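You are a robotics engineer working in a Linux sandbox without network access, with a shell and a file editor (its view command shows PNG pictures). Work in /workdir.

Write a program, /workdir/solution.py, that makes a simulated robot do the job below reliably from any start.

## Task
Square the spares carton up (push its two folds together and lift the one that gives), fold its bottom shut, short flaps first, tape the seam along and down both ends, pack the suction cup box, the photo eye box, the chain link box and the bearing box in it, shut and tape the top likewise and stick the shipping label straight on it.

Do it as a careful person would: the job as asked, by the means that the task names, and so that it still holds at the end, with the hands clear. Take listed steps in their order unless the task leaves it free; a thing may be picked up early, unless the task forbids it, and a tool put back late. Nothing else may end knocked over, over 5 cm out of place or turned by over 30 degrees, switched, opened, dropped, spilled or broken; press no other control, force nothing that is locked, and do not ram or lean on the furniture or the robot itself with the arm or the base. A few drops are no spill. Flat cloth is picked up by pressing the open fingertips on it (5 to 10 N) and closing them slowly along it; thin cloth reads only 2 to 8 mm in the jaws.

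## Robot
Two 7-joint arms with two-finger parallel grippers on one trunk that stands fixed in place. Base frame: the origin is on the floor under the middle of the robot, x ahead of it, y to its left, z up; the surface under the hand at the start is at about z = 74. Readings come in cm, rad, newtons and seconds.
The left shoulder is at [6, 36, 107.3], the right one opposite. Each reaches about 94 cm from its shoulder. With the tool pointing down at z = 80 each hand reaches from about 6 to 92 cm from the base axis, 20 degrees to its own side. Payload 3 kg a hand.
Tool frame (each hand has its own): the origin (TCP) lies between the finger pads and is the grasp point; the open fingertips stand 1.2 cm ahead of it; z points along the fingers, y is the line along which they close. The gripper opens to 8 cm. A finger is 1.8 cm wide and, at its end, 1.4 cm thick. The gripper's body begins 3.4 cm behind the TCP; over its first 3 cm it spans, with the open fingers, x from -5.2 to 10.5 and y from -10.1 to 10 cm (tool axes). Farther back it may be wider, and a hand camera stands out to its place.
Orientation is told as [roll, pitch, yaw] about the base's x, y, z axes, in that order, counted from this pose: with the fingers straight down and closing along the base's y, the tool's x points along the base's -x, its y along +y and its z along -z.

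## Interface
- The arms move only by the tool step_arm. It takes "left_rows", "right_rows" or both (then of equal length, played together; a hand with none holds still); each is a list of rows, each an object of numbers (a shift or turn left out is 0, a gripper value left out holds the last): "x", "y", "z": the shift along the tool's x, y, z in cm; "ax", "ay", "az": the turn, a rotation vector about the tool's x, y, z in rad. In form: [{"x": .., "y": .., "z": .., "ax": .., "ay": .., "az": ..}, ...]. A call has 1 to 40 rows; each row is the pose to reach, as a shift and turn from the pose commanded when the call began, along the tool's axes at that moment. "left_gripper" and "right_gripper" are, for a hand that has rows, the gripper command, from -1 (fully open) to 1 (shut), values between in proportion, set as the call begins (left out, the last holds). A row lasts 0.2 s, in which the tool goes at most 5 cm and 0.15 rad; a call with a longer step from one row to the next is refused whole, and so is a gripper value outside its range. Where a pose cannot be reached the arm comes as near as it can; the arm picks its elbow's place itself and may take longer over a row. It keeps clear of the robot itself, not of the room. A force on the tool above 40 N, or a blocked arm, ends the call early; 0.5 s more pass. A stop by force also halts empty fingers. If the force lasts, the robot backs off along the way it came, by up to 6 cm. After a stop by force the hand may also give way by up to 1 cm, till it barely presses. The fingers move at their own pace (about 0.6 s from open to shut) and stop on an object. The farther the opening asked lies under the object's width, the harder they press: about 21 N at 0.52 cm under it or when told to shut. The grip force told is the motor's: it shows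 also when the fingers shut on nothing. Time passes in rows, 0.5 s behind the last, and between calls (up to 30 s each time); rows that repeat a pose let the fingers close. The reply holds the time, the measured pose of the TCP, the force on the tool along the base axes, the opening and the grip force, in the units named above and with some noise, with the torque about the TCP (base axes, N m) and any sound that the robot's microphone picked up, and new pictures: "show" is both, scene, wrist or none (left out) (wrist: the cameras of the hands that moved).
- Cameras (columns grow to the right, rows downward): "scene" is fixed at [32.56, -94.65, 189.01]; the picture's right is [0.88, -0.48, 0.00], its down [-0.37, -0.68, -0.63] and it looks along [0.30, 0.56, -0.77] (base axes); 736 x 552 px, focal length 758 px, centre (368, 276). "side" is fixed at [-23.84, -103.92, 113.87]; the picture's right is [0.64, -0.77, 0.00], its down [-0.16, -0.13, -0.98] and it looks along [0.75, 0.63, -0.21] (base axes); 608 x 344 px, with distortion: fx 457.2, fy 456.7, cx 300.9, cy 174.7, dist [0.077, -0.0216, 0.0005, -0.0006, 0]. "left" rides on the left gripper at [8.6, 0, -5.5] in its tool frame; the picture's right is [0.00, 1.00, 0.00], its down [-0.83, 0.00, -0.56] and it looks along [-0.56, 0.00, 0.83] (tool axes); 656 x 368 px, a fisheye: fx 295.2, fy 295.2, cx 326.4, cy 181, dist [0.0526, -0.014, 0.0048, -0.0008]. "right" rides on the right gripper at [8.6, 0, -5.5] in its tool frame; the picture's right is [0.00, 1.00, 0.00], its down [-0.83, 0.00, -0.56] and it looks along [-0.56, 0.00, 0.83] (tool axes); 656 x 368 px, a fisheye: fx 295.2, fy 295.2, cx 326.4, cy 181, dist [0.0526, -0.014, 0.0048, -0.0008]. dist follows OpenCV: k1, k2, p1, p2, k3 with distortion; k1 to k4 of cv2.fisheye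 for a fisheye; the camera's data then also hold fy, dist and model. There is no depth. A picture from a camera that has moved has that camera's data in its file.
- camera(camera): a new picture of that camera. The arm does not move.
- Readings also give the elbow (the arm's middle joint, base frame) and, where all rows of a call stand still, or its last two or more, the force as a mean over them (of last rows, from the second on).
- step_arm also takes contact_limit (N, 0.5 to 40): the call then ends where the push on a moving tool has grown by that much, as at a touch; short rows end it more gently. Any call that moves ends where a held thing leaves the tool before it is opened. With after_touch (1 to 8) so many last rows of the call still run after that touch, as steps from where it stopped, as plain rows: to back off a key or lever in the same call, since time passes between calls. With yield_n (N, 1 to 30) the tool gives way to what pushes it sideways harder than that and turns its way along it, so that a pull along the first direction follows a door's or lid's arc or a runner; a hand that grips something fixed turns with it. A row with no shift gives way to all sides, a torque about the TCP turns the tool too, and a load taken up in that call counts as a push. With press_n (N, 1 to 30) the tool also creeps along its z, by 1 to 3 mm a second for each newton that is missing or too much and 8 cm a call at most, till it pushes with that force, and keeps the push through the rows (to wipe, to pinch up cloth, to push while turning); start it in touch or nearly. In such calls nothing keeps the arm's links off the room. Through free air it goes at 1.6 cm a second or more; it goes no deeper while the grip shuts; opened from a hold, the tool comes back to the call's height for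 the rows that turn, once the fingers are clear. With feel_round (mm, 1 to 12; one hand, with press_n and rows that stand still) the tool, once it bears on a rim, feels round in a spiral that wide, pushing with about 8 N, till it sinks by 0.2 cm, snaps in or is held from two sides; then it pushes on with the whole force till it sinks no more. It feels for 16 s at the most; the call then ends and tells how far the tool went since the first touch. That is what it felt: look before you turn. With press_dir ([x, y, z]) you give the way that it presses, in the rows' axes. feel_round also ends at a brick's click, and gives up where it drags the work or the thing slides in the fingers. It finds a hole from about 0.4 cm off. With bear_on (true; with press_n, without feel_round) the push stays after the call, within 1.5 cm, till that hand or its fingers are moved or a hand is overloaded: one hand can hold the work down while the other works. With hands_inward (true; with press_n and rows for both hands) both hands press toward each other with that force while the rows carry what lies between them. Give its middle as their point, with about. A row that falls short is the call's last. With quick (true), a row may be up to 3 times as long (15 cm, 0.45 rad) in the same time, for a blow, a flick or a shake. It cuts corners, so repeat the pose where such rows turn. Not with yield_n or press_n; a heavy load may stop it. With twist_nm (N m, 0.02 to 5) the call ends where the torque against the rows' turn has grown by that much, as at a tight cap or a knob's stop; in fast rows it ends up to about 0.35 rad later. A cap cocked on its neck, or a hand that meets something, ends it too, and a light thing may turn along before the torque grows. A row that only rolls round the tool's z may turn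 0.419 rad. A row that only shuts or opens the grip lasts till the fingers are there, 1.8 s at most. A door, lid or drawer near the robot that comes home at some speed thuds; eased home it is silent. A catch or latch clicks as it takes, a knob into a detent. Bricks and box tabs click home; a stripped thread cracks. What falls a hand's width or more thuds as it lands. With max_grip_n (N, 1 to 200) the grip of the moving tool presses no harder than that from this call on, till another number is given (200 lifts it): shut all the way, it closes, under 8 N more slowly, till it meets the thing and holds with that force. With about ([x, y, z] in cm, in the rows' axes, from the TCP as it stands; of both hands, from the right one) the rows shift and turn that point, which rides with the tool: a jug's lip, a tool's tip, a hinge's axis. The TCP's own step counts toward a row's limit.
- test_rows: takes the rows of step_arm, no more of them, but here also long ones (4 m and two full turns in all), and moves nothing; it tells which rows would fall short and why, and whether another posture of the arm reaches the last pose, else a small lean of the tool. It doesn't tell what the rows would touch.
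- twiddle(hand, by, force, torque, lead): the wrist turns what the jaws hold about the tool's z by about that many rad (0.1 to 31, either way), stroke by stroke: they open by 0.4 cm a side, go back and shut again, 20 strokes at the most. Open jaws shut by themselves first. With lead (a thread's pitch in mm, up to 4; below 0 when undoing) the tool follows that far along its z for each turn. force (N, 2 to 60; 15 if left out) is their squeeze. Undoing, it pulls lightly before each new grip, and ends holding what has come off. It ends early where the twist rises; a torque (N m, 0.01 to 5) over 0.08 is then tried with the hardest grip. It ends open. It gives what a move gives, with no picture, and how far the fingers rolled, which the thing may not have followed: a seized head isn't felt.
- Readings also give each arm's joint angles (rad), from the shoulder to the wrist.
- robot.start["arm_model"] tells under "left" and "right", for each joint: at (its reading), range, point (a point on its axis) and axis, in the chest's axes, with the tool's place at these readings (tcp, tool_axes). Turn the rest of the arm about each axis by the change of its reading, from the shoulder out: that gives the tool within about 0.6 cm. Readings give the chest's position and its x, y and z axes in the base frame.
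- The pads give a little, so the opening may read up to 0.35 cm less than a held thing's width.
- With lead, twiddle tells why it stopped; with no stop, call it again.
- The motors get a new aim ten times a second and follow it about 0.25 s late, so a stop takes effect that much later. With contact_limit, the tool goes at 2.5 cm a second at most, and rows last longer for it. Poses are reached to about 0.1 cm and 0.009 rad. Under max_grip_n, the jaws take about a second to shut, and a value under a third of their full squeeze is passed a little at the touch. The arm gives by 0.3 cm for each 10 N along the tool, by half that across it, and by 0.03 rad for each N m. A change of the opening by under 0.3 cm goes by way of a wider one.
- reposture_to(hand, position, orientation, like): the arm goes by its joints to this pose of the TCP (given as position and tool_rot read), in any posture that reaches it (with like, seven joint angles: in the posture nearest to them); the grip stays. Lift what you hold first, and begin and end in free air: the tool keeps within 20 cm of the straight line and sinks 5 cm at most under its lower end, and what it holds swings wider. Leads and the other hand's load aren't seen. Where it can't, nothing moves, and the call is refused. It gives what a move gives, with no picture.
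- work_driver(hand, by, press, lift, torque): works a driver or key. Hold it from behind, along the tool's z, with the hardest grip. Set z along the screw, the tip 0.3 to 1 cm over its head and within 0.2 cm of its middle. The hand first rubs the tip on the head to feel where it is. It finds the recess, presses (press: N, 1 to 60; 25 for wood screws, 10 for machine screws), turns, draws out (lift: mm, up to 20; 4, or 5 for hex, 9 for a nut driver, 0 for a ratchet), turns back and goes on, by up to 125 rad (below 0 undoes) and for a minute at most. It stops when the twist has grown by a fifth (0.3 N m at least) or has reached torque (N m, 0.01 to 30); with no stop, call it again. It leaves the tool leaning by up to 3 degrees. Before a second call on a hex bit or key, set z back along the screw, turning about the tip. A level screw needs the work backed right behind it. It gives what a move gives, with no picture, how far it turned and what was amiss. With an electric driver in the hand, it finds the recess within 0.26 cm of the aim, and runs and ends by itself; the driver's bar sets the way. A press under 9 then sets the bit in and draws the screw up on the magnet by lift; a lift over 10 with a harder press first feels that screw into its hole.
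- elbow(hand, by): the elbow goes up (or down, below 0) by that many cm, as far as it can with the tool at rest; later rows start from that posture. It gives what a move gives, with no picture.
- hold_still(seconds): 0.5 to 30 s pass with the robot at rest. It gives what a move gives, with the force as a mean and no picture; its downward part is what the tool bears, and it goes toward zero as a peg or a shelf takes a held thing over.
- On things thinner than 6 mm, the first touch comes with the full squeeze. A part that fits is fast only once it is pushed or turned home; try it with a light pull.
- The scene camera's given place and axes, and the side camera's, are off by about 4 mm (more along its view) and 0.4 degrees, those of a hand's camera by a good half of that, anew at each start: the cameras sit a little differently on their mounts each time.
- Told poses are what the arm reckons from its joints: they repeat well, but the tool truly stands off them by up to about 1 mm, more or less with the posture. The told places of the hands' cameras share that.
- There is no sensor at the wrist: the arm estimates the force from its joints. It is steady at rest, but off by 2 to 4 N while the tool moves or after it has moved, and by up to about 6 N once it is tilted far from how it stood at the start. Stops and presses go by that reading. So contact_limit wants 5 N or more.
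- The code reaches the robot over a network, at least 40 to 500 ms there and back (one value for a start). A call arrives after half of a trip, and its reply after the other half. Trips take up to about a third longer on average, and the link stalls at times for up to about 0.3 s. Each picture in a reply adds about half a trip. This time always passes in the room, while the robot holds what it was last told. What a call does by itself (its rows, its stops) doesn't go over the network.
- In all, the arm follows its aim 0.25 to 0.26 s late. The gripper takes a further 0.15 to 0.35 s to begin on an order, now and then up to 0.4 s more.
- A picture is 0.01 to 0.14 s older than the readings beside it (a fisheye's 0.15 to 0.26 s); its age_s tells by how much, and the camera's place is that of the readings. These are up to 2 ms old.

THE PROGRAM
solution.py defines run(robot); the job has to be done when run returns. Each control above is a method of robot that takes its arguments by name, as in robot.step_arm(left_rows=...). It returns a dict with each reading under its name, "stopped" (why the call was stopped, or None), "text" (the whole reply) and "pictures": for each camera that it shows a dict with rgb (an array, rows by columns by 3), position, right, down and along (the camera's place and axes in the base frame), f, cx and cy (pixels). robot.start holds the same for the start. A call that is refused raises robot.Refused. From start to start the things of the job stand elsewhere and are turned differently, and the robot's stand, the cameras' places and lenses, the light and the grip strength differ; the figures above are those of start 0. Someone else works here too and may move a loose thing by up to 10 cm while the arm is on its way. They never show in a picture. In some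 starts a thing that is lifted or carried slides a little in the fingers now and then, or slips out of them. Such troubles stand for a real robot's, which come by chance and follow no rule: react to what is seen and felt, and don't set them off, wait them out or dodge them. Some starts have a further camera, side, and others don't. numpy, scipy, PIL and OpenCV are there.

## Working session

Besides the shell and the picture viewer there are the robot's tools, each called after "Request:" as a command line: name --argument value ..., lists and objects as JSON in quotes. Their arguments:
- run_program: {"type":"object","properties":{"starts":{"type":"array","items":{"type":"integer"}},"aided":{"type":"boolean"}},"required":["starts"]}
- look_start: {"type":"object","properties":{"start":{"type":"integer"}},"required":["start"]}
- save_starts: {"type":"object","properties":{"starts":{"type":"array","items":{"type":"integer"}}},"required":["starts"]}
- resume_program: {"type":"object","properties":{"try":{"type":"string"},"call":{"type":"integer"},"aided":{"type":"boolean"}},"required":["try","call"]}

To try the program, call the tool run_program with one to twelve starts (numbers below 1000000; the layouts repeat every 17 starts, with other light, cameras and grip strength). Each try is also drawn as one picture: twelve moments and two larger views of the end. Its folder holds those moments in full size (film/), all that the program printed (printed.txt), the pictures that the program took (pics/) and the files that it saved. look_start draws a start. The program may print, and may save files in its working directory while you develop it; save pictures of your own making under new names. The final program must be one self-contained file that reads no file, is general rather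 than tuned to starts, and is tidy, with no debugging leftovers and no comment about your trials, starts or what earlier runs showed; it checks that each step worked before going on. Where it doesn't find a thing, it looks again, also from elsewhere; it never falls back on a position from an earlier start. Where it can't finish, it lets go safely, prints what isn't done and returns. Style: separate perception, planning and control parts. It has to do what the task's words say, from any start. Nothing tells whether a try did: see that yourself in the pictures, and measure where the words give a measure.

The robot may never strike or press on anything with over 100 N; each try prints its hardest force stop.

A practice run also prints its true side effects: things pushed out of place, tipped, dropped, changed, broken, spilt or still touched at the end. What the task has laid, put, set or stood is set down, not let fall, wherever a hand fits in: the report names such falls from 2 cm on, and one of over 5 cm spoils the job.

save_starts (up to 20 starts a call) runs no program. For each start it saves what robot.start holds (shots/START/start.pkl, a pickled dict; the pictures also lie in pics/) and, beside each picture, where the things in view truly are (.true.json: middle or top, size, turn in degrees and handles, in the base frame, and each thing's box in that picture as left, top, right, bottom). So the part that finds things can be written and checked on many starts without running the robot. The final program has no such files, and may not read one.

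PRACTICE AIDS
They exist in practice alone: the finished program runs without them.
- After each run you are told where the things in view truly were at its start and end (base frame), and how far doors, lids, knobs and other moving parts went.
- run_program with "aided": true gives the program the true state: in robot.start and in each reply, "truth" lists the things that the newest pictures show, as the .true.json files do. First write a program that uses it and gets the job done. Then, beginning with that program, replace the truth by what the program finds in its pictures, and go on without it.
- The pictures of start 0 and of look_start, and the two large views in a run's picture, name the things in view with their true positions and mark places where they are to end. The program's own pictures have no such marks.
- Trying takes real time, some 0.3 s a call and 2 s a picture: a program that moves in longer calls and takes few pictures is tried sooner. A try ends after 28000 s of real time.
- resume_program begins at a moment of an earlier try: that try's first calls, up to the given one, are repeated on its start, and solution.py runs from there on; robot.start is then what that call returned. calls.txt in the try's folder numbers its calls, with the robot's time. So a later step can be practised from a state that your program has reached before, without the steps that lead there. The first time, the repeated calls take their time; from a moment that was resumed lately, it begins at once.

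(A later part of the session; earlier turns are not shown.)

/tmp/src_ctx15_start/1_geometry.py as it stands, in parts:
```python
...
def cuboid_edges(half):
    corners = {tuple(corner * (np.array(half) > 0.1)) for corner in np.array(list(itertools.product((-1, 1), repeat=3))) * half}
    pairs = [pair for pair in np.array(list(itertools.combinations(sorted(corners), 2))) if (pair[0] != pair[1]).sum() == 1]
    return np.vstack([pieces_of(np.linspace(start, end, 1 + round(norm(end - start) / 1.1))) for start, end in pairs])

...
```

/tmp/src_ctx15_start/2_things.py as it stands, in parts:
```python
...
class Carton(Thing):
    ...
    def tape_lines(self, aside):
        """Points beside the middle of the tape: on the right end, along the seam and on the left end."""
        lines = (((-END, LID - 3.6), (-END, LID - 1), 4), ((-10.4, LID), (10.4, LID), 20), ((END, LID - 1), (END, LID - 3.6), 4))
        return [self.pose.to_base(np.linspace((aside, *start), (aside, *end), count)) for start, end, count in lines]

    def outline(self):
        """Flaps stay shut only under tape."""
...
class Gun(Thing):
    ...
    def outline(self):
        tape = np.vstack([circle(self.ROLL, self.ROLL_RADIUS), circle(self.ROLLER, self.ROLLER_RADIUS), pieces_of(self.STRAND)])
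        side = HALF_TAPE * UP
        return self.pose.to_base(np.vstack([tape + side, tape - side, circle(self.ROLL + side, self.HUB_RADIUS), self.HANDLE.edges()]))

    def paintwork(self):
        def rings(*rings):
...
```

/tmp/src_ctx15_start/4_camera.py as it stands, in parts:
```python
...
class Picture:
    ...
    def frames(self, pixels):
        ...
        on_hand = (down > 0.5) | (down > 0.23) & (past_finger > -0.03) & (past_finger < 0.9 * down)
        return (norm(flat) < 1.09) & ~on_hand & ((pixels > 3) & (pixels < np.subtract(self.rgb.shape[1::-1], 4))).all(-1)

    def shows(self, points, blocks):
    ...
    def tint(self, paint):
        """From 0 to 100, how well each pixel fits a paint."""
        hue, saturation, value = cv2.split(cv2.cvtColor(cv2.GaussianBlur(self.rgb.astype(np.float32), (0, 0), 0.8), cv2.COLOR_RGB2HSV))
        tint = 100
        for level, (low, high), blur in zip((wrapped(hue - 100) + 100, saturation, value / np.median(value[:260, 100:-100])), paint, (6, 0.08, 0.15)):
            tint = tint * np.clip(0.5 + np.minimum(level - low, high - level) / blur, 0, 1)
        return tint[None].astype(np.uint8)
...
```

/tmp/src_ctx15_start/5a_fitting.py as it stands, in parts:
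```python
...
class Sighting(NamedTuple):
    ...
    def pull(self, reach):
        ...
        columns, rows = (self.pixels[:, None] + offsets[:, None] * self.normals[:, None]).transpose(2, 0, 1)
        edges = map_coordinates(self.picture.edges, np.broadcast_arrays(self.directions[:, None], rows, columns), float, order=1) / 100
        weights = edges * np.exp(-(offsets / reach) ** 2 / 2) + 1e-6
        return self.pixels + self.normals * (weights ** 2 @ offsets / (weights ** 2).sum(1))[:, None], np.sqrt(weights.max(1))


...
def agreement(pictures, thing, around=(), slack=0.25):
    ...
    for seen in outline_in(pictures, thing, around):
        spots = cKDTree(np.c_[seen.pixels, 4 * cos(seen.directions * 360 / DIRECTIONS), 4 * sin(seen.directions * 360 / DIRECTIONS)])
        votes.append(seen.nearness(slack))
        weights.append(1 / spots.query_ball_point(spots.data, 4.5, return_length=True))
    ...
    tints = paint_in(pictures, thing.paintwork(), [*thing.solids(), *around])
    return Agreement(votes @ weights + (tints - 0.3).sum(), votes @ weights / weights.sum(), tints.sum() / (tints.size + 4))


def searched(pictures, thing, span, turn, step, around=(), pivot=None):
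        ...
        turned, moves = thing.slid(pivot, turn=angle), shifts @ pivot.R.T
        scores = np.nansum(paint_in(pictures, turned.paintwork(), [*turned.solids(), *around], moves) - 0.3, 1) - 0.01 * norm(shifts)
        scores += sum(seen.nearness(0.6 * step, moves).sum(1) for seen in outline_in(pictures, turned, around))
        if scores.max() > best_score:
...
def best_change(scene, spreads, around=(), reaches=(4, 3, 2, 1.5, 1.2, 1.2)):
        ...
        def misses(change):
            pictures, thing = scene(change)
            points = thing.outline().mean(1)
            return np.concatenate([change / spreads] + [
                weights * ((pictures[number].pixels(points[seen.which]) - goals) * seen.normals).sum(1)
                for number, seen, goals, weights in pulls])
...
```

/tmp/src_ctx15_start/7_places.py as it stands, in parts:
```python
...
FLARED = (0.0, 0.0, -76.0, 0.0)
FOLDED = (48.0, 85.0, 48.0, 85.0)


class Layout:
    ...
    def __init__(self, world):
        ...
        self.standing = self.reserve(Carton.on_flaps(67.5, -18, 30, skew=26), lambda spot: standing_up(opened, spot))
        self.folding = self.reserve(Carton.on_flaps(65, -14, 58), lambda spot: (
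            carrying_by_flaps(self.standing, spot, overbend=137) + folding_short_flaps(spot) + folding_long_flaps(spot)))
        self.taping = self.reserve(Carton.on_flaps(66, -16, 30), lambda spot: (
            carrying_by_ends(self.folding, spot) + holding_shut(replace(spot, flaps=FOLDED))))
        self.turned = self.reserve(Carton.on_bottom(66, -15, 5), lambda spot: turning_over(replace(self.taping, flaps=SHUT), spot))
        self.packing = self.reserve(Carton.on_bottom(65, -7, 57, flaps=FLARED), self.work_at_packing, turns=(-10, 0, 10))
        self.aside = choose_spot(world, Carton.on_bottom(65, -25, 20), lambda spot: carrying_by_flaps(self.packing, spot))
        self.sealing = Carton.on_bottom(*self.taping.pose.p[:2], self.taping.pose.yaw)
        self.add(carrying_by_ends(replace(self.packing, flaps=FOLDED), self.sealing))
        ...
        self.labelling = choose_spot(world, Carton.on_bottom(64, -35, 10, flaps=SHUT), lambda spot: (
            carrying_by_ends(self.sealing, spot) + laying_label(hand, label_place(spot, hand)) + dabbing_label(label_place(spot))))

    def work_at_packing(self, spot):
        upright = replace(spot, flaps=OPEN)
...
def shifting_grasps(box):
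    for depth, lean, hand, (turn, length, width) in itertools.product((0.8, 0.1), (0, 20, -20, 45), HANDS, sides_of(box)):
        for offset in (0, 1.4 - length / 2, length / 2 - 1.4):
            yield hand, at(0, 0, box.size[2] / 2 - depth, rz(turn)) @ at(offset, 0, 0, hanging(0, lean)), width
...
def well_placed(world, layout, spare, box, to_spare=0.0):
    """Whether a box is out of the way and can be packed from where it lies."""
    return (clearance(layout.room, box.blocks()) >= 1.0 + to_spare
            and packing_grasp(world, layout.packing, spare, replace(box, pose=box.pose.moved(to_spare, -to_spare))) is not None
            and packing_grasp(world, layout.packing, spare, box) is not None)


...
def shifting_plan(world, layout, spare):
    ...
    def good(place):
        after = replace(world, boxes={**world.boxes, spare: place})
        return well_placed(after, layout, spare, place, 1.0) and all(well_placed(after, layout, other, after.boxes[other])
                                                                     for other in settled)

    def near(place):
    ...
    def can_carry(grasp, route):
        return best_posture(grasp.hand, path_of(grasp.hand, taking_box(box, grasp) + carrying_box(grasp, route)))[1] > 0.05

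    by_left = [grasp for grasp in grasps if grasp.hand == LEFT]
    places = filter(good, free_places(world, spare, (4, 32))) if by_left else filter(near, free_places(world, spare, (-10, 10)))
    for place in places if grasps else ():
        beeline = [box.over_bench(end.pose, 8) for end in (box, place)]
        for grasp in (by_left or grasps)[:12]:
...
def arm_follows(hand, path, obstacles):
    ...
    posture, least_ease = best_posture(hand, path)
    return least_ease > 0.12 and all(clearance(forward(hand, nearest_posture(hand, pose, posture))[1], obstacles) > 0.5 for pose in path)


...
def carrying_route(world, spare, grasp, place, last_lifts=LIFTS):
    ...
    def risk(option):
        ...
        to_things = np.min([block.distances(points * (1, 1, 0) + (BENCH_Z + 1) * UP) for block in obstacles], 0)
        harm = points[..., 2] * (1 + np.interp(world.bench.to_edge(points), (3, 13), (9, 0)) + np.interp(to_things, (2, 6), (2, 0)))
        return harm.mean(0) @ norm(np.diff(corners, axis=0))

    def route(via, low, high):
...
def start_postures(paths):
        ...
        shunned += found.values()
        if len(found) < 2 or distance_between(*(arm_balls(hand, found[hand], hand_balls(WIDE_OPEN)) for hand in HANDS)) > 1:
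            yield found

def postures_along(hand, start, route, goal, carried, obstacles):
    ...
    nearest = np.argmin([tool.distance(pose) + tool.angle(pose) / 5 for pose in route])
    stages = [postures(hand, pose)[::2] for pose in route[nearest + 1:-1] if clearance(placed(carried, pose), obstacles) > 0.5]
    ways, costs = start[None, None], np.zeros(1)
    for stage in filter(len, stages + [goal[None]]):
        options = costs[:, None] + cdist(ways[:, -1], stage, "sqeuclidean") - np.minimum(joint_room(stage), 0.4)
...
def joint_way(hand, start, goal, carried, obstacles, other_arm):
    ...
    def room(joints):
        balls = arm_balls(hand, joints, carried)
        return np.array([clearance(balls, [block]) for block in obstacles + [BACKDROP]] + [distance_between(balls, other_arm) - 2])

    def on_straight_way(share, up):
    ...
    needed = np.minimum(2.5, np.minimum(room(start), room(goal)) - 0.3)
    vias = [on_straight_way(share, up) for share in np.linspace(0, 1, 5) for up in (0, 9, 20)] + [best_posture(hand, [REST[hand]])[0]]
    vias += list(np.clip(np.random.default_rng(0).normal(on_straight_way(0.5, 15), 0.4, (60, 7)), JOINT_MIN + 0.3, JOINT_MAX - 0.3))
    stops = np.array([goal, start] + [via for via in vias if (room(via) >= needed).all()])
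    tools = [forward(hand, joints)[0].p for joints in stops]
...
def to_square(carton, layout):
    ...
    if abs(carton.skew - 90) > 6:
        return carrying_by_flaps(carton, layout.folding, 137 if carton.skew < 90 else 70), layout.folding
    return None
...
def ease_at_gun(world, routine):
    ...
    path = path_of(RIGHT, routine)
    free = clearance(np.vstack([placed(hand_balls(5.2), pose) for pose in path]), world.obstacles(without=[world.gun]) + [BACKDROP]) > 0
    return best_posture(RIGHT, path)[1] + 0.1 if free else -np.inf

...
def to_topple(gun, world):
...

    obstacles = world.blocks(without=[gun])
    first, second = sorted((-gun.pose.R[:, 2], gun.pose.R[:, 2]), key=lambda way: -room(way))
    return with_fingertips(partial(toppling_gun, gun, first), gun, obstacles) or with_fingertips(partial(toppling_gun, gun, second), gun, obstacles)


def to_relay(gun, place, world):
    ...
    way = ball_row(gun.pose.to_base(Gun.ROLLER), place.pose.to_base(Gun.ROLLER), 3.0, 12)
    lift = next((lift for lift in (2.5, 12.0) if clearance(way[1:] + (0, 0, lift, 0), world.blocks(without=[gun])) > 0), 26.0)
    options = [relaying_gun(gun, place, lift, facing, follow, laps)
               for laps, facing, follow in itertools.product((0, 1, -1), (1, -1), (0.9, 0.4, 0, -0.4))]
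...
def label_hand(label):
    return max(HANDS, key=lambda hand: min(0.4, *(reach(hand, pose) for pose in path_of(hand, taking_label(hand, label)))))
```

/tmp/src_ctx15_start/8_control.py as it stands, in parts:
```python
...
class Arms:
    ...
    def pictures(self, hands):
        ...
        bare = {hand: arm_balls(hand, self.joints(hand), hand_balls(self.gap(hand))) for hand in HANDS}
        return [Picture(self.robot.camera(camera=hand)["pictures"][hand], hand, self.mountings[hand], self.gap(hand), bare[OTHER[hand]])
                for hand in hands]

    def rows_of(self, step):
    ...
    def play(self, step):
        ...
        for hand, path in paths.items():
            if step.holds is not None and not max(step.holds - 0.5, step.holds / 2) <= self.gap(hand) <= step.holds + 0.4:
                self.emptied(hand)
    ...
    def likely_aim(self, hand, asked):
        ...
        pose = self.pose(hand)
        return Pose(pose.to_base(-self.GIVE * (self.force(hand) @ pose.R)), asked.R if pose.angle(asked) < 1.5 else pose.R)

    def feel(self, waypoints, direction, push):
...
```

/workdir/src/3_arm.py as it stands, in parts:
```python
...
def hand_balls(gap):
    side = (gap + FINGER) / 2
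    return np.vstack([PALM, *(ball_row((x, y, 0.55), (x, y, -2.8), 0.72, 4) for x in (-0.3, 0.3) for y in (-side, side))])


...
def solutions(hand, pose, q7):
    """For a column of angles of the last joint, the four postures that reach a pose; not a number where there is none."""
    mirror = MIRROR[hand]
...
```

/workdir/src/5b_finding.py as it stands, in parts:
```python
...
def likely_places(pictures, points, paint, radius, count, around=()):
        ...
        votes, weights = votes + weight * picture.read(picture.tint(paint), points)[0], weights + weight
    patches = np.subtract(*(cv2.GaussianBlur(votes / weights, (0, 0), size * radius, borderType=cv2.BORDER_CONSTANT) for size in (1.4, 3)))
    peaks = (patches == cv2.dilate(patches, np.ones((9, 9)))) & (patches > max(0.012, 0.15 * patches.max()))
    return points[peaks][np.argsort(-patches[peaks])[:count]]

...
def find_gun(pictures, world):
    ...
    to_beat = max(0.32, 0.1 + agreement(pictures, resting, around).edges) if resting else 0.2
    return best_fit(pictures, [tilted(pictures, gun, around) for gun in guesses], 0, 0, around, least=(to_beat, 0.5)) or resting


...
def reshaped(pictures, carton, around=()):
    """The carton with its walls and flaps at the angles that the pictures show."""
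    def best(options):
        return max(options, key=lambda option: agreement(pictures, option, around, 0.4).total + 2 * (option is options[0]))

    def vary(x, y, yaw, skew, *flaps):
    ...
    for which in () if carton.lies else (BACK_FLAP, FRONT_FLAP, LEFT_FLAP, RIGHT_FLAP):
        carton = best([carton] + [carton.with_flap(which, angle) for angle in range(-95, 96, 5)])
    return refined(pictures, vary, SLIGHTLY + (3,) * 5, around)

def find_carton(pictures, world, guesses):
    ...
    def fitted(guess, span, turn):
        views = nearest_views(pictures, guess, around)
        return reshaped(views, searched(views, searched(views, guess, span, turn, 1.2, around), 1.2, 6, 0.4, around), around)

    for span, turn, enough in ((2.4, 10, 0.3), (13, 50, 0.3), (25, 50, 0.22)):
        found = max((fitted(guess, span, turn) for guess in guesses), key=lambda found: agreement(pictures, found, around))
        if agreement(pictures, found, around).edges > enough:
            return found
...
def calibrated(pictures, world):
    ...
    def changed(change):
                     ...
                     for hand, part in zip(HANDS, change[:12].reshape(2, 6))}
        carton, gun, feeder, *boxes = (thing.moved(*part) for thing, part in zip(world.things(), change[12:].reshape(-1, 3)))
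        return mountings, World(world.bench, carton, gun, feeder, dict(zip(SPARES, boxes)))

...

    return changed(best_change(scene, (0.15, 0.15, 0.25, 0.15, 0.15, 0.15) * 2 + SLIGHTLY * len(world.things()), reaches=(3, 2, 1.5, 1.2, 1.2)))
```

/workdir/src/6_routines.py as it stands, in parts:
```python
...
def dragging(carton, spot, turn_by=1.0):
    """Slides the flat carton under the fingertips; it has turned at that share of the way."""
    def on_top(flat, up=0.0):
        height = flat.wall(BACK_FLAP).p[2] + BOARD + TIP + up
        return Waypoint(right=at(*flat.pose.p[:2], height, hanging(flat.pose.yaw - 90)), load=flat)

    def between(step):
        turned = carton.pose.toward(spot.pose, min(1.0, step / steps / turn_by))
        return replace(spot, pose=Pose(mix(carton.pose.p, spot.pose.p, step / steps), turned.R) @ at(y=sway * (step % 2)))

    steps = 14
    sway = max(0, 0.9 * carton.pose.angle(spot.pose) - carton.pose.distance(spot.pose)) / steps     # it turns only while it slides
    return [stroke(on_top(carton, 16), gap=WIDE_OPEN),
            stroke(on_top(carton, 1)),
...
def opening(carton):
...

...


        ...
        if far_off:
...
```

```bash
cd /workdir && cat > dev/wrap.py <<'E'
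import ast, glob, io, tokenize, sys
LIM=120
def wrap_once(src):
    lines=src.split('\n'); toks=list(tokenize.generate_tokens(io.StringIO(src).readline))
    stack=[]; cands={}
    prev=None
    for t in toks:
        if t.type==tokenize.OP and t.string in ')]}': stack.pop()
        r,c=t.start
        if stack and len(lines[r-1])>LIM and prev is not None and prev.end[0]==r and t.type not in (tokenize.NL,tokenize.COMMENT):
            kind=None
            if t.string=='for': kind=0
            elif t.string in('if','and','or'): kind=1
            elif prev.string==',' and t.string not in ')]': kind=2
            if kind is not None:
                col=stack[-1]
                head=lines[r-1][:c].rstrip(); tail=' '*col+lines[r-1][c:]
                if len(head)<=LIM and len(tail)<=LIM and col<=62 and len(head.strip())>25:
                    cands.setdefault(r,[]).append(((len(stack),kind,-c),head,tail))
        if t.type==tokenize.OP and t.string in '([{': stack.append(c+1)
        prev=t
    if not cands: return None
    r=min(cands); _,head,tail=min(cands[r]); lines[r-1:r]=[head,tail]
    if '-v' in sys.argv: print(head[-50:],'|',tail.strip()[:50])
    return '\n'.join(lines)
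for f in sorted(glob.glob('/workdir/src/[0-9]*.py')):
    s0=s=open(f).read()
    while (n:=wrap_once(s)): s=n
    assert ast.dump(ast.parse(s))==ast.dump(ast.parse(s0))
    if '-w' in sys.argv: open(f,'w').write(s)
    for i,l in enumerate(s.split('\n')):
        if len(l)>LIM: print('LEFT',f[13:15],i+1,l)
E
python3 - <<'E'
exec(open('/workdir/dev/sub.py').read())
sub('src/1_geometry.py',"""    corners = {tuple(corner * (np.array(half) > 0.1)) for corner in np.array(list(itertools.product((-1, 1), repeat=3))) * half}
    pairs = [pair for pair in np.array(list(itertools.combinations(sorted(corners), 2))) if (pair[0] != pair[1]).sum() == 1]
""","""    corners = np.array(list(itertools.product(*((-size, size) if size > 0.1 else (0.0,) for size in half))))
    pairs = [(start, end) for start, end in itertools.combinations(corners, 2) if (start != end).sum() == 1]
""")
sub('src/2_things.py',"""        lines = (((-END, LID - 3.6), (-END, LID - 1), 4), ((-10.4, LID), (10.4, LID), 20), ((END, LID - 1), (END, LID - 3.6), 4))
""","""        lines = (((-END, LID - 3.6), (-END, LID - 1), 4),
                 ((-10.4, LID), (10.4, LID), 20),
                 ((END, LID - 1), (END, LID - 3.6), 4))
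""")
sub('src/2_things.py',"""        side = HALF_TAPE * UP
        return self.pose.to_base(np.vstack([tape + side, tape - side, circle(self.ROLL + side, self.HUB_RADIUS), self.HANDLE.edges()]))
""","""        side = HALF_TAPE * UP
        hub = circle(self.ROLL + side, self.HUB_RADIUS)
        return self.pose.to_base(np.vstack([tape + side, tape - side, hub, self.HANDLE.edges()]))
""")
sub('src/3_arm.py',"""    return np.vstack([PALM, *(ball_row((x, y, 0.55), (x, y, -2.8), 0.72, 4) for x in (-0.3, 0.3) for y in (-side, side))])
""","""    fingers = [ball_row((x, y, 0.55), (x, y, -2.8), 0.72, 4) for x in (-0.3, 0.3) for y in (-side, side)]
    return np.vstack([PALM, *fingers])
""")
sub('src/3_arm.py',"For a column of angles of the last joint, the four postures that reach a pose; not a number where there is none.","For a column of angles of the last joint, the four postures that reach a pose; NaN where there is none.")
sub('src/4_camera.py',"""        return (norm(flat) < 1.09) & ~on_hand & ((pixels > 3) & (pixels < np.subtract(self.rgb.shape[1::-1], 4))).all(-1)
""","""        inside = ((pixels > 3) & (pixels < np.subtract(self.rgb.shape[1::-1], 4))).all(-1)
        return inside & (norm(flat) < 1.09) & ~on_hand
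""")
sub('src/4_camera.py',"""        hue, saturation, value = cv2.split(cv2.cvtColor(cv2.GaussianBlur(self.rgb.astype(np.float32), (0, 0), 0.8), cv2.COLOR_RGB2HSV))
        tint = 100
        for level, (low, high), blur in zip((wrapped(hue - 100) + 100, saturation, value / np.median(value[:260, 100:-100])), paint, (6, 0.08, 0.15)):
""","""        smooth = cv2.GaussianBlur(self.rgb.astype(np.float32), (0, 0), 0.8)
        hue, saturation, value = cv2.split(cv2.cvtColor(smooth, cv2.COLOR_RGB2HSV))
        levels = wrapped(hue - 100) + 100, saturation, value / np.median(value[:260, 100:-100])
        tint = 100
        for level, (low, high), blur in zip(levels, paint, (6, 0.08, 0.15)):
""")
sub('src/5a_fitting.py',"""        edges = map_coordinates(self.picture.edges, np.broadcast_arrays(self.directions[:, None], rows, columns), float, order=1) / 100
        weights = edges * np.exp(-(offsets / reach) ** 2 / 2) + 1e-6
        return self.pixels + self.normals * (weights ** 2 @ offsets / (weights ** 2).sum(1))[:, None], np.sqrt(weights.max(1))
""","""        samples = np.broadcast_arrays(self.directions[:, None], rows, columns)
        edges = map_coordinates(self.picture.edges, samples, float, order=1) / 100
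        weights = edges * np.exp(-(offsets / reach) ** 2 / 2) + 1e-6
        shifts = weights ** 2 @ offsets / (weights ** 2).sum(1)
        return self.pixels + self.normals * shifts[:, None], np.sqrt(weights.max(1))
""")
sub('src/5a_fitting.py',"""        spots = cKDTree(np.c_[seen.pixels, 4 * cos(seen.directions * 360 / DIRECTIONS), 4 * sin(seen.directions * 360 / DIRECTIONS)])
""","""        angles = seen.directions * 360 / DIRECTIONS
        spots = cKDTree(np.c_[seen.pixels, 4 * cos(angles), 4 * sin(angles)])
""")
sub('src/5a_fitting.py',"""    return Agreement(votes @ weights + (tints - 0.3).sum(), votes @ weights / weights.sum(), tints.sum() / (tints.size + 4))
""","""    return Agreement(total=votes @ weights + (tints - 0.3).sum(),
                     edges=votes @ weights / weights.sum(), paint=tints.sum() / (tints.size + 4))
""")
sub('src/5a_fitting.py',"""        scores = np.nansum(paint_in(pictures, turned.paintwork(), [*turned.solids(), *around], moves) - 0.3, 1) - 0.01 * norm(shifts)
""","""        tints = paint_in(pictures, turned.paintwork(), [*turned.solids(), *around], moves)
        scores = np.nansum(tints - 0.3, 1) - 0.01 * norm(shifts)
""")
sub('src/5b_finding.py',"""    patches = np.subtract(*(cv2.GaussianBlur(votes / weights, (0, 0), size * radius, borderType=cv2.BORDER_CONSTANT) for size in (1.4, 3)))
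""","""    patches = np.subtract(*(cv2.GaussianBlur(votes / weights, (0, 0), size * radius, borderType=cv2.BORDER_CONSTANT)
                            for size in (1.4, 3)))
""")
sub('src/5b_finding.py',"""    points = thing.outline().mean(1)
    return sorted(pictures, key=lambda picture: -picture.shows(points, around).sum() / picture.pose.distance(thing.pose))[:count]
""","""    def merit(picture):
        return picture.shows(points, around).sum() / picture.pose.distance(thing.pose)

    points = thing.outline().mean(1)
    return sorted(pictures, key=merit, reverse=True)[:count]
""")
sub('src/5b_finding.py',"""    return best_fit(pictures, [tilted(pictures, gun, around) for gun in guesses], 0, 0, around, least=(to_beat, 0.5)) or resting
""","""    guesses = [tilted(pictures, gun, around) for gun in guesses]
    return best_fit(pictures, guesses, 0, 0, around, least=(to_beat, 0.5)) or resting
""")
sub('src/5b_finding.py',"""    def best(options):
        return max(options, key=lambda option: agreement(pictures, option, around, 0.4).total + 2 * (option is options[0]))
""","""    def merit(option):
        return agreement(pictures, option, around, 0.4).total + 2 * (option is carton)
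""")
sub('src/5b_finding.py',"""        carton = best([carton] + [carton.with_flap(which, angle) for angle in range(-95, 96, 5)])
""","""        carton = max([carton] + [carton.with_flap(which, angle) for angle in range(-95, 96, 5)], key=merit)
""")
sub('src/5b_finding.py',"""        return reshaped(views, searched(views, searched(views, guess, span, turn, 1.2, around), 1.2, 6, 0.4, around), around)
""","""        rough = searched(views, guess, span, turn, 1.2, around)
        return reshaped(views, searched(views, rough, 1.2, 6, 0.4, around), around)
""")
sub('src/5b_finding.py',"""        found = max((fitted(guess, span, turn) for guess in guesses), key=lambda found: agreement(pictures, found, around))
""","""        fits = [fitted(guess, span, turn) for guess in guesses]
        found = max(fits, key=lambda fit: agreement(pictures, fit, around))
""")
sub('src/5b_finding.py',"""        carton, gun, feeder, *boxes = (thing.moved(*part) for thing, part in zip(world.things(), change[12:].reshape(-1, 3)))
""","""        moves = change[12:].reshape(-1, 3)
        carton, gun, feeder, *boxes = (thing.moved(*move) for thing, move in zip(world.things(), moves))
""")
sub('src/5b_finding.py',"""    return changed(best_change(scene, (0.15, 0.15, 0.25, 0.15, 0.15, 0.15) * 2 + SLIGHTLY * len(world.things()), reaches=(3, 2, 1.5, 1.2, 1.2)))
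""","""    spreads = (0.15, 0.15, 0.25, 0.15, 0.15, 0.15) * len(HANDS) + SLIGHTLY * len(world.things())
    return changed(best_change(scene, spreads, reaches=(3, 2, 1.5, 1.2, 1.2)))
""")
f='src/6_routines.py'
sub(f,"""        return replace(spot, pose=Pose(mix(carton.pose.p, spot.pose.p, step / steps), turned.R) @ at(y=sway * (step % 2)))
""","""        place = mix(carton.pose.p, spot.pose.p, step / steps)
        return replace(spot, pose=Pose(place, turned.R) @ at(y=sway * (step % 2)))
""")
sub(f,'''    """Slides the flat carton under the fingertips; it has turned at that share of the way."""
''','''    """Slides the flat carton under the fingertips; it has turned at that share of the way.

    It turns only while it slides, so on a short way it is swayed from side to side.
    """
''')
sub(f," / steps     # it turns only while it slides\n"," / steps\n")
sub(f,"""            return by_ends(replace(tube, pose=tube.pose @ at(z=-1, axes=ry(-25))), slack, tilt / 2, height)._replace(load=tube)
""","""            leaning = replace(tube, pose=tube.pose @ at(z=-1, axes=ry(-25)))
            return by_ends(leaning, slack, tilt / 2, height)._replace(load=tube)
""")
sub(f,"""    return Waypoint(*(touching(carton.wall(END_OF[hand]), point, hanging(0, -tilt), fingertip) for hand in HANDS), carton)
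""","""    left, right = (touching(carton.wall(END_OF[hand]), point, hanging(0, -tilt), fingertip) for hand in HANDS)
    return Waypoint(left, right, carton)
""")
sub(f,"""        axes = ry(5 * (1 - share ** 2)) @ hanging(-90)
""","""        lever, axes = mix(5.5, 3.3, share), ry(5 * (1 - share ** 2)) @ hanging(-90)
""")
sub(f,"angle, mix(5.5, 3.3, share), axes, inner_tip","angle, lever, axes, inner_tip")
sub(f,"""        return pushing(carton, which, angle, FLAP - sink - 0.9 * onto_face, axes, aside=4, onto_face=onto_face) @ at(z=-up)
""","""        lever = FLAP - sink - 0.9 * onto_face
        return pushing(carton, which, angle, lever, axes, aside=4, onto_face=onto_face) @ at(z=-up)
""")
sub(f,"""    back, front = carton.flaps[BACK_FLAP], carton.flaps[FRONT_FLAP]
    higher""","""    hand_at = partial(on_seam, carton, 5, 25)
    back, front = carton.flaps[BACK_FLAP], carton.flaps[FRONT_FLAP]
    higher""")
sub(f,"""    return [stroke(on_seam(carton, 5, 25, 16, across), gap=WIDE_OPEN),
            stroke(on_seam(carton, 5, 25, edge + 1, across)),
            stroke(on_seam(carton, 5, 25, edge - 0.5, across), on_seam(carton, 5, 25, 4.3), on_seam(carton, 5, 25, 0), speed=3),
            hold_down(on_seam(carton, 5, 25, 0), 22)]
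""","""    return [stroke(hand_at(16, across), gap=WIDE_OPEN),
            stroke(hand_at(edge + 1, across)),
            stroke(hand_at(edge - 0.5, across), hand_at(4.3), hand_at(0), speed=3),
            hold_down(hand_at(0), 22)]
""")
sub(f,"""        return [Pose(butt + follow * length * (1 - cos(angle)) * ahead + (length * sin(angle) + Gun.HEIGHT * (cos(angle) - 1)) * UP,
""","""        return [Pose(butt + follow * length * (1 - cos(angle)) * ahead
                     + (length * sin(angle) + Gun.HEIGHT * (cos(angle) - 1)) * UP,
""")
sub(f,"""    aloft = [Pose(mix(up[-1].p, down[0].p, share) + lift * UP, hanging(azimuth + turn * share, 30 * mix(facing, last_facing, share)))
""","""    aloft = [Pose(mix(up[-1].p, down[0].p, share) + lift * UP,
                  hanging(azimuth + turn * share, 30 * mix(facing, last_facing, share)))
""")
sub(f,"""    inward = ground.R[:, 1]
""","""    def easing(share):
        return Waypoint(right=under_fold(mix(82, 36, share), 0.3 + share, 2.15 - share))

    inward = ground.R[:, 1]
""")
sub(f,"stroke(*(Waypoint(right=under_fold(mix(82, 36, share), 0.3 + share, 2.15 - share)) for share in shares(12))),","stroke(*(easing(share) for share in shares(12))),")
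E
python3 dev/wrap.py -v
```

```text
e in (-HALF_TAPE, HALF_TAPE) if self.flaps == SHUT | for line in self.tape_lines(aside)]
_RADIUS), circle(self.ROLLER, self.ROLLER_RADIUS), | pieces_of(self.STRAND)])
ures.index(seen.picture), seen, *seen.pull(reach)) | for seen in outline_in(pictures, thing, around)]
70), (0, 20), (1, 0, 0), np.arange(48, 64, 0.25)), | edge((60, 0), (105, 0), (0, 1, 0), np.arange(15, 6
n.slid(carton.pose, across), held, *station).right | for across, station in zip((0, 6, 8, 6, 2), AFTER_
            carrying_by_flaps(self.standing, spot, | overbend=137) + folding_short_flaps(spot) + foldin
urned = self.reserve(Carton.on_bottom(66, -15, 5), | lambda spot: turning_over(replace(self.taping, fla
m(65, -7, 57, flaps=FLARED), self.work_at_packing, | turns=(-10, 0, 10))
 choose_spot(world, Carton.on_bottom(65, -25, 20), | lambda spot: carrying_by_flaps(self.packing, spot)
            carrying_by_ends(self.sealing, | spot) + laying_label(hand, label_place(spot, hand)
@ at(slot.hand_at, 0, z, hanging(180, slot.lean))) | for z in (0, 18)))
    for depth, lean, hand, (turn, length, | width) in itertools.product((0.8, 0.1), (0, 20, -2
) / 4).max() < max(FAR_LIMIT, thing.pose.p[0] + 2) | and (z - radius).min() > BENCH_Z + 0.8
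   and packing_grasp(world, layout.packing, spare, | replace(box, pose=box.pose.moved(to_spare, -to_spa
 [other for other in world.boxes if other != spare | and well_placed(world, layout, other, world.boxes[
   return well_placed(after, layout, spare, place, | 1.0) and all(well_placed(after, layout, other, aft
        return best_posture(grasp.hand, | path_of(grasp.hand, taking_box(box, grasp) + carry
   places = filter(good, free_places(world, spare, | (4, 32))) if by_left else filter(near, free_places
posture(hand, pose, posture))[1], obstacles) > 0.5 | for pose in path)
 + np.interp(world.bench.to_edge(points), (3, 13), | (9, 0)) + np.interp(to_things, (2, 6), (2, 0)))
rn [box.over_bench(start.toward(end, share), lift) | for start, end, lift in ((box.pose, via, low), (vi
rm_balls(hand, found[hand], hand_balls(WIDE_OPEN)) | for hand in HANDS)) > 1:
    stages = [postures(hand, pose)[::2] | for pose in route[nearest + 1:-1] if clearance(pla
        return np.array([clearance(balls, [block]) | for block in obstacles + [BACKDROP]] + [distance_b
ps[first], stops[second], share)) >= needed).all() | for share in np.r_[steps[3::7], steps])
t_way(share, up) for share in np.linspace(0, 1, 5) | for up in (0, 9, 20)] + [best_posture(hand, [REST[
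ight_way(0.5, 15), 0.4, (60, 7)), JOINT_MIN + 0.3, | JOINT_MAX - 0.3))
[placed(hand_balls(5.2), pose) for pose in path]), | world.obstacles(without=[world.gun]) + [BACKDROP])
fingertips(partial(toppling_gun, gun, first), gun, | obstacles) or with_fingertips(partial(toppling_gun
0, 0, lift, 0), world.blocks(without=[gun])) > 0), | 26.0)
    return max(HANDS, key=lambda hand: min(0.4, | *(reach(hand, pose) for pose in path_of(hand, taki
LEFT 7_ 193     """A grasp, a route and a better place for a box, or None. What only the right hand reaches is first brought near."""
LEFT 7_ 272 LIFTS = (2.7, 5.5, 9.5, 2 * LID + FLAP + 2)     # of a box over the bench, over other boxes, the feeder and the open carton
hand], hand, self.mountings[hand], self.gap(hand), | bare[OTHER[hand]])
ep.holds is not None and not max(step.holds - 0.5, | step.holds / 2) <= self.gap(hand) <= step.holds + 
).distance(pose) + self.pose(hand).angle(pose) / 5 | for hand, pose in row.poses().items()) for row in 
-self.GIVE * (self.force(hand) @ pose.R)), asked.R | if pose.angle(asked) < 1.5 else pose.R)
ond, share) for first, second in zip(way, way[1:]) | for share in shares(np.abs(second - first).max() /
sition=pose.p.tolist(), orientation=turn.tolist(), | like=joints.tolist())
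, best_posture(making_way, [REST[making_way]])[0], | obstacles)
n paths if arms.aims[hand] is not paths[hand][0]), | key=lambda hand: hand == making_way)
hand]}), gap=min(WIDE_OPEN, arms.gap(hand) + 1.5), | dwell=0.6))
ised(up)}) for up in (0, BENCH_Z + 3 - aim.p[2])), | limit=TOUCH / 2))
arget, azimuth, distance, slant, self.obstacles()) | for hand, azimuth in azimuths.items()}
d(-4).p, {RIGHT: world.carton.pose.yaw - 110}, 32, | 68) + arms.pictures([LEFT])
(RIGHT), route, last_posture, arms.carried(RIGHT), | self.obstacles()):
to_seam(arms.aims[RIGHT], world.carton, GUN_GRIP), | nearest_posture(RIGHT, ready.right, TAPING_POSTURE
_in(lambda: taking_label(hand, self.world.feeder), | lambda pictures: self.look_at_feeder(from_above + 
LEFT 9_ 241         if box.pose.distance(planned.pose) > within or box.pose.angle(planned.pose) > 10 or norm(np.subtract(box.size, planned.size)) > 0.4:
LEFT 9_ 257         carrying, setting = carrying_box(grasp, route), setting_box(grasp, route[-1], [place.moved(up=1.5), place.moved(up=0.15)])
```

```bash
cd /workdir && python3 - <<'E'
exec(open('/workdir/dev/sub.py').read())
f='src/7_places.py'
sub(f,"""            carrying_by_flaps(self.standing, spot, overbend=137) + folding_short_flaps(spot) + folding_long_flaps(spot)))
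""","""            carrying_by_flaps(self.standing, spot, OVERBEND) + folding_short_flaps(spot) + folding_long_flaps(spot)))
""")
sub(f,"layout.folding, 137 if carton.skew","layout.folding, OVERBEND if carton.skew")
sub(f,"""FOLDED = (48.0, 85.0, 48.0, 85.0)
""","""FOLDED = (48.0, 85.0, 48.0, 85.0)
OVERBEND = 137      # the skew from which the walls spring back to square
""")
sub(f,"""lambda spot: turning_over(replace(self.taping, flaps=SHUT), spot))
""","""lambda spot: (
            turning_over(replace(self.taping, flaps=SHUT), spot)))
""")
sub(f,"""lambda spot: carrying_by_flaps(self.packing, spot))
""","""lambda spot: (
            carrying_by_flaps(self.packing, spot)))
""")
sub(f,"""            carrying_by_ends(self.sealing, spot) + laying_label(hand, label_place(spot, hand)) + dabbing_label(label_place(spot))))
""","""            carrying_by_ends(self.sealing, spot) + laying_label(hand, label_place(spot, hand))
            + dabbing_label(label_place(spot))))
""")
sub(f,"""    for depth, lean, hand, (turn, length, width) in itertools.product((0.8, 0.1), (0, 20, -20, 45), HANDS, sides_of(box)):
""","""    depths, leans = (0.8, 0.1), (0, 20, -20, 45)
    for depth, lean, hand, (turn, length, width) in itertools.product(depths, leans, HANDS, sides_of(box)):
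""")
sub(f,"""    return (clearance(layout.room, box.blocks()) >= 1.0 + to_spare
            and packing_grasp(world, layout.packing, spare, replace(box, pose=box.pose.moved(to_spare, -to_spare))) is not None
            and packing_grasp(world, layout.packing, spare, box) is not None)
""","""    farther = replace(box, pose=box.pose.moved(to_spare, -to_spare))
    return (clearance(layout.room, box.blocks()) >= 1.0 + to_spare
            and all(packing_grasp(world, layout.packing, spare, place) for place in (farther, box)))
""")
sub(f,"A grasp, a route and a better place for a box, or None. What only the right hand reaches is first brought near.","A grasp, a route and a better place for a box, or None. What only the right hand reaches is brought near.")
sub(f,"""        return well_placed(after, layout, spare, place, 1.0) and all(well_placed(after, layout, other, after.boxes[other])
                                                                     for other in settled)
""","""        return (well_placed(after, layout, spare, place, 1.0)
                and all(well_placed(after, layout, other, after.boxes[other]) for other in settled))
""")
sub(f,"""        return best_posture(grasp.hand, path_of(grasp.hand, taking_box(box, grasp) + carrying_box(grasp, route)))[1] > 0.05
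""","""        path = path_of(grasp.hand, taking_box(box, grasp) + carrying_box(grasp, route))
        return best_posture(grasp.hand, path)[1] > 0.05
""")
sub(f,"""    places = filter(good, free_places(world, spare, (4, 32))) if by_left else filter(near, free_places(world, spare, (-10, 10)))
    for place in places if grasps else ():
""","""    suits, y_range = (good, (4, 32)) if by_left else (near, (-10, 10))
    for place in filter(suits, free_places(world, spare, y_range)) if grasps else ():
""")
sub(f,"""    return least_ease > 0.12 and all(clearance(forward(hand, nearest_posture(hand, pose, posture))[1], obstacles) > 0.5 for pose in path)
""","""    links = (forward(hand, nearest_posture(hand, pose, posture))[1] for pose in path)
    return least_ease > 0.12 and all(clearance(balls, obstacles) > 0.5 for balls in links)
""")
sub(f,"LIFTS = (2.7, 5.5, 9.5, 2 * LID + FLAP + 2)     # of a box over the bench, over other boxes, the feeder and the open carton","LIFTS = (2.7, 5.5, 9.5, 2 * LID + FLAP + 2)     # of a box, over the bench, other boxes, the feeder and the open carton")
sub(f,"""        harm = points[..., 2] * (1 + np.interp(world.bench.to_edge(points), (3, 13), (9, 0)) + np.interp(to_things, (2, 6), (2, 0)))
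        return harm.mean(0) @ norm(np.diff(corners, axis=0))
""","""        harm = 1 + np.interp(world.bench.to_edge(points), (3, 13), (9, 0)) + np.interp(to_things, (2, 6), (2, 0))
        return (points[..., 2] * harm).mean(0) @ norm(np.diff(corners, axis=0))
""")
sub(f,"""    stages = [postures(hand, pose)[::2] for pose in route[nearest + 1:-1] if clearance(placed(carried, pose), obstacles) > 0.5]
""","""    stages = [postures(hand, pose)[::2] for pose in route[nearest + 1:-1]
              if clearance(placed(carried, pose), obstacles) > 0.5]
""")
sub(f,"""        if len(found) < 2 or distance_between(*(arm_balls(hand, found[hand], hand_balls(WIDE_OPEN)) for hand in HANDS)) > 1:
""","""        arms = [arm_balls(hand, posture, hand_balls(WIDE_OPEN)) for hand, posture in found.items()]
        if len(arms) < 2 or distance_between(*arms) > 1:
""")
sub(f,"""        return np.array([clearance(balls, [block]) for block in obstacles + [BACKDROP]] + [distance_between(balls, other_arm) - 2])
""","""        to_things = [clearance(balls, [block]) for block in obstacles + [BACKDROP]]
        return np.r_[to_things, distance_between(balls, other_arm) - 2]
""")
sub(f,"""    vias = [on_straight_way(share, up) for share in np.linspace(0, 1, 5) for up in (0, 9, 20)] + [best_posture(hand, [REST[hand]])[0]]
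    vias += list(np.clip(np.random.default_rng(0).normal(on_straight_way(0.5, 15), 0.4, (60, 7)), JOINT_MIN + 0.3, JOINT_MAX - 0.3))
""","""    scattered = np.random.default_rng(0).normal(on_straight_way(0.5, 15), 0.4, (60, 7))
    vias = [*(on_straight_way(share, up) for share in np.linspace(0, 1, 5) for up in (0, 9, 20)),
            best_posture(hand, [REST[hand]])[0], *np.clip(scattered, JOINT_MIN + 0.3, JOINT_MAX - 0.3)]
""")
sub(f,"""    free = clearance(np.vstack([placed(hand_balls(5.2), pose) for pose in path]), world.obstacles(without=[world.gun]) + [BACKDROP]) > 0
""","""    balls = np.vstack([placed(hand_balls(5.2), pose) for pose in path])
    free = clearance(balls, world.obstacles(without=[world.gun]) + [BACKDROP]) > 0
""")
sub(f,"""    first, second = sorted((-gun.pose.R[:, 2], gun.pose.R[:, 2]), key=lambda way: -room(way))
    return with_fingertips(partial(toppling_gun, gun, first), gun, obstacles) or with_fingertips(partial(toppling_gun, gun, second), gun, obstacles)
""","""    ways = sorted((-gun.pose.R[:, 2], gun.pose.R[:, 2]), key=lambda way: -room(way))
    return next(filter(None, (with_fingertips(partial(toppling_gun, gun, way), gun, obstacles) for way in ways)), None)
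""")
sub(f,"""    lift = next((lift for lift in (2.5, 12.0) if clearance(way[1:] + (0, 0, lift, 0), world.blocks(without=[gun])) > 0), 26.0)
""","""    obstacles = world.blocks(without=[gun])
    lift = next((lift for lift in (2.5, 12.0) if clearance(way[1:] + (0, 0, lift, 0), obstacles) > 0), 26.0)
""")
sub(f,"""    return max(HANDS, key=lambda hand: min(0.4, *(reach(hand, pose) for pose in path_of(hand, taking_label(hand, label)))))
""","""    def ease(hand):
        return min(0.4, *(reach(hand, pose) for pose in path_of(hand, taking_label(hand, label))))

    return max(HANDS, key=ease)
""")
f='src/8_control.py'
sub(f,"""        return [Picture(self.robot.camera(camera=hand)["pictures"][hand], hand, self.mountings[hand], self.gap(hand), bare[OTHER[hand]])
                for hand in hands]
""","""        shots = {hand: self.robot.camera(camera=hand)["pictures"][hand] for hand in hands}
        return [Picture(shots[hand], hand, self.mountings[hand], self.gap(hand), bare[OTHER[hand]]) for hand in hands]
""")
sub(f,"if step.holds is not None and not max(","if step.holds and not max(")
sub(f,"""        return Pose(pose.to_base(-self.GIVE * (self.force(hand) @ pose.R)), asked.R if pose.angle(asked) < 1.5 else pose.R)
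""","""        axes = asked.R if pose.angle(asked) < 1.5 else pose.R
        return Pose(pose.to_base(-self.GIVE * (self.force(hand) @ pose.R)), axes)
""")
f='src/9_job.py'
sub(f,"""                    arms.travel(making_way, REST[making_way], best_posture(making_way, [REST[making_way]])[0], obstacles)
                waiting = sorted((hand for hand in paths if arms.aims[hand] is not paths[hand][0]), key=lambda hand: hand == making_way)
""","""                    aside = REST[making_way]
                    arms.travel(making_way, aside, best_posture(making_way, [aside])[0], obstacles)
                waiting = [hand for hand in paths if arms.aims[hand] is not paths[hand][0]]
                waiting.sort(key=lambda hand: hand == making_way)
""")
sub(f,"""            with suppress(Trouble):
                arms.play(stroke(Waypoint(**{hand: arms.aims[hand]}), gap=min(WIDE_OPEN, arms.gap(hand) + 1.5), dwell=0.6))
""","""            wider = min(WIDE_OPEN, arms.gap(hand) + 1.5)
            with suppress(Trouble):
                arms.play(stroke(Waypoint(**{hand: arms.aims[hand]}), gap=wider, dwell=0.6))
""")
sub(f,"""                with suppress(Trouble):
                    self.arms.play(stroke(*(Waypoint(**{hand: over.raised(up)}) for up in (0, BENCH_Z + 3 - aim.p[2])), limit=TOUCH / 2))
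""","""                way = [Waypoint(**{hand: over.raised(up)}) for up in (0, BENCH_Z + 3 - aim.p[2])]
                with suppress(Trouble):
                    self.arms.play(stroke(*way, limit=TOUCH / 2))
""")
sub(f,"""        if box.pose.distance(planned.pose) > within or box.pose.angle(planned.pose) > 10 or norm(np.subtract(box.size, planned.size)) > 0.4:
""","""        tipped = norm(np.subtract(box.size, planned.size)) > 0.4
        if tipped or box.pose.distance(planned.pose) > within or box.pose.angle(planned.pose) > 10:
""")
sub(f,"""        carrying, setting = carrying_box(grasp, route), setting_box(grasp, route[-1], [place.moved(up=1.5), place.moved(up=0.15)])
""","""        carrying = carrying_box(grasp, route)
        setting = setting_box(grasp, route[-1], [place.moved(up=1.5), place.moved(up=0.15)])
""")
sub(f,"""32, 68) + arms.pictures([LEFT])
""","""32, 68)
        pictures += arms.pictures([LEFT])
""")
sub(f,"""        for joints in postures_along(RIGHT, arms.joints(RIGHT), route, last_posture, arms.carried(RIGHT), self.obstacles()):
""","""        way = postures_along(RIGHT, arms.joints(RIGHT), route, last_posture, arms.carried(RIGHT), self.obstacles())
        for joints in way:
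""")
E
python3 dev/wrap.py -w; python3 - <<'E'
# cuboid_edges unchanged?
import numpy as np, glob
def load(d):
    g={}; exec(''.join(open(f).read() for f in sorted(glob.glob(d+'/[0-9]*.py'))),g); return g
a,b=load('/tmp/src_ctx15_start'),load('/workdir/src')
for h in [(3,2,1.5),(0.05,3,4),(5,2.5,0.0),(0.15,7,3)]:
    print(np.allclose(a['cuboid_edges'](h),b['cuboid_edges'](h)))
E
ls dev; head -30 dev/p_survey.py
```

```text
True
True
True
True
aid.py
base.py
coll.py
cover.py
dry.py
dry.sh
dryall.sh
e.py
e029.py
e035.py
e037.py
e038.py
e043.py
e044.py
end3.py
ends.py
exp1.py
exp2.py
fake.py
fold.py
fuzz.sh
fuzzout.sh
gun.py
ik.py
kin.py
last.sh
layouts.py
log.py
logs.py
mk.sh
mkx.py
mont.py
o17.py
p_carton.py
p_feeder.py
p_flat.py
p_held.py
p_rest.py
p_survey.py
plan17.py
s_tape.py
s_tape2.py
s_tape3.py
s_tape4.py
s_tape5.py
sub.py
survey.py
t1.py
t2.py
t3.py
t4.py
t5.py
t6.py
truth.py
two.sh
wrap.py
x.py
x_drop.py
x_fuzz.py
x_gun92.py
exec(open('/workdir/dev/logs.py').read())
def err(f,t):
    if isinstance(f,Box): f=f.turned_like(t)
    return f'{f.pose.distance(t.pose):.2f}/{f.pose.angle(t.pose):.1f}'
for r in SURVEYS[int(sys.argv[1])::2]:
    P=survey(r); t0=time.time(); w=find_world(P); t1=time.time()
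    if w is None: print(r,'NONE'); continue
    m,w=calibrated(P,w); pickle.dump((m,w),open(f'/workdir/runs/{r}/cal.pkl','wb'))
    T=[true_carton(P,Carton(at(),2)),true_gun(P),true_label(P)]+[true_box(P,s) for s in SPARES]
    print(r[9:],*map(err,w.things(),T),*(np.r_[x.p,Rotation.from_matrix(x.R).as_rotvec(degrees=True)].round(1) for x in m.values()),f'{t1-t0:.0f}s {time.time()-t1:.0f}s',flush=True)
```

```bash
cd /workdir && src/mk.sh solution.py && timeout 280 bash dev/two.sh dev/p_survey.py 2>&1 | cut -c1-110 | head -8; export OMP_NUM_THREADS=1; (python3 dev/dry.py 6 12 > /tmp/a.txt 2>&1 & python3 dev/dry.py 1 14 > /tmp/b.txt 2>&1; wait); cut -c1-160 /tmp/a.txt /tmp/b.txt | tail -12
```

```text
== start 1
    !! roll:2706 m0.06(rq7) err0.0 dq0.02 apart31.3 links12.6
    !! feel:54 m0.06(rq7) err0.0 dq0.01 apart29.8 links12.6
    !! roll:2706 m0.08(rq7) err0.0 dq0.01 apart29.8 links12.6
    !! roll:2706 m0.12(rq7) err0.0 dq0.14 apart9.4 links12.6
DONE clock 1209 calls 742 pics 100 real 56 cpu 57 MB 106
== start 14
    !! roll:2706 m0.07(rq7) err0.0 dq0.03 apart31.3 links12.6
    !! feel:54 m0.07(rq7) err0.0 dq0.01 apart29.8 links12.6
    !! roll:2706 m0.09(rq7) err0.0 dq0.01 apart29.8 links12.6
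    !! roll:2706 m0.13(rq7) err0.0 dq0.15 apart9.4 links12.6
DONE clock 1280 calls 790 pics 104 real 75 cpu 130 MB 106
```

```bash
cd /workdir && timeout 120 bash dev/two.sh dev/p_carton.py 2>&1 | cut -c1-140 | head -6; python3 - <<'E'
import ast,re,builtins
s=open('/workdir/solution.py').read(); t=ast.parse(s)
defs=set()
for n in ast.walk(t):
    if isinstance(n,(ast.FunctionDef,ast.ClassDef)): defs.add(n.name)
for n in t.body:
    if isinstance(n,ast.Assign):
        for x in ast.walk(n):
            if isinstance(x,ast.Name) and isinstance(x.ctx,ast.Store): defs.add(x.id)
    if isinstance(n,(ast.Import,ast.ImportFrom)):
        for a in n.names: defs.add(a.asname or a.name)
print([d for d in defs if len(re.findall(r'\b'+d+r'\b',s))<2]); print(len(s.splitlines()), max(map(len,s.splitlines())))
E
```

```text
['__matmul__', 'run']
2792 120
```

```bash
cd /workdir && cat dev/two.sh; grep -c DONE /tmp/a.txt; export OMP_NUM_THREADS=1; (timeout 100 python3 -u dev/p_survey.py 0 2>&1 | cut -c1-120 | head -4) & (timeout 100 python3 -u dev/p_carton.py 0 2>&1 | cut -c1-140 | head -6); wait
```

```text
export OMP_NUM_THREADS=1; cd /workdir; (python3 $1 0 > /tmp/a.txt 2>&1 & python3 $1 1 > /tmp/b.txt 2>&1; wait); cat /tmp/a.txt /tmp/b.txt
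0
11 0.08/0.0 0.12/0.3 0.22/0.1 0.13/0.1 0.15/0.0 0.25/0.5 0.12/0.2 [ 0.2  0.  -0.1  0.1 -0.1  0. ] [ 0.1  0.1  0.1  0.1 -
14 0.26/0.4 0.27/0.2 0.13/0.0 0.11/0.2 0.08/0.4 0.09/0.5 0.12/0.1 [ 0.1  0.1 -0.1  0.1 -0.  -0. ] [ 0.2 -0.1  0.5 -0.3 -
== 048_start11
```

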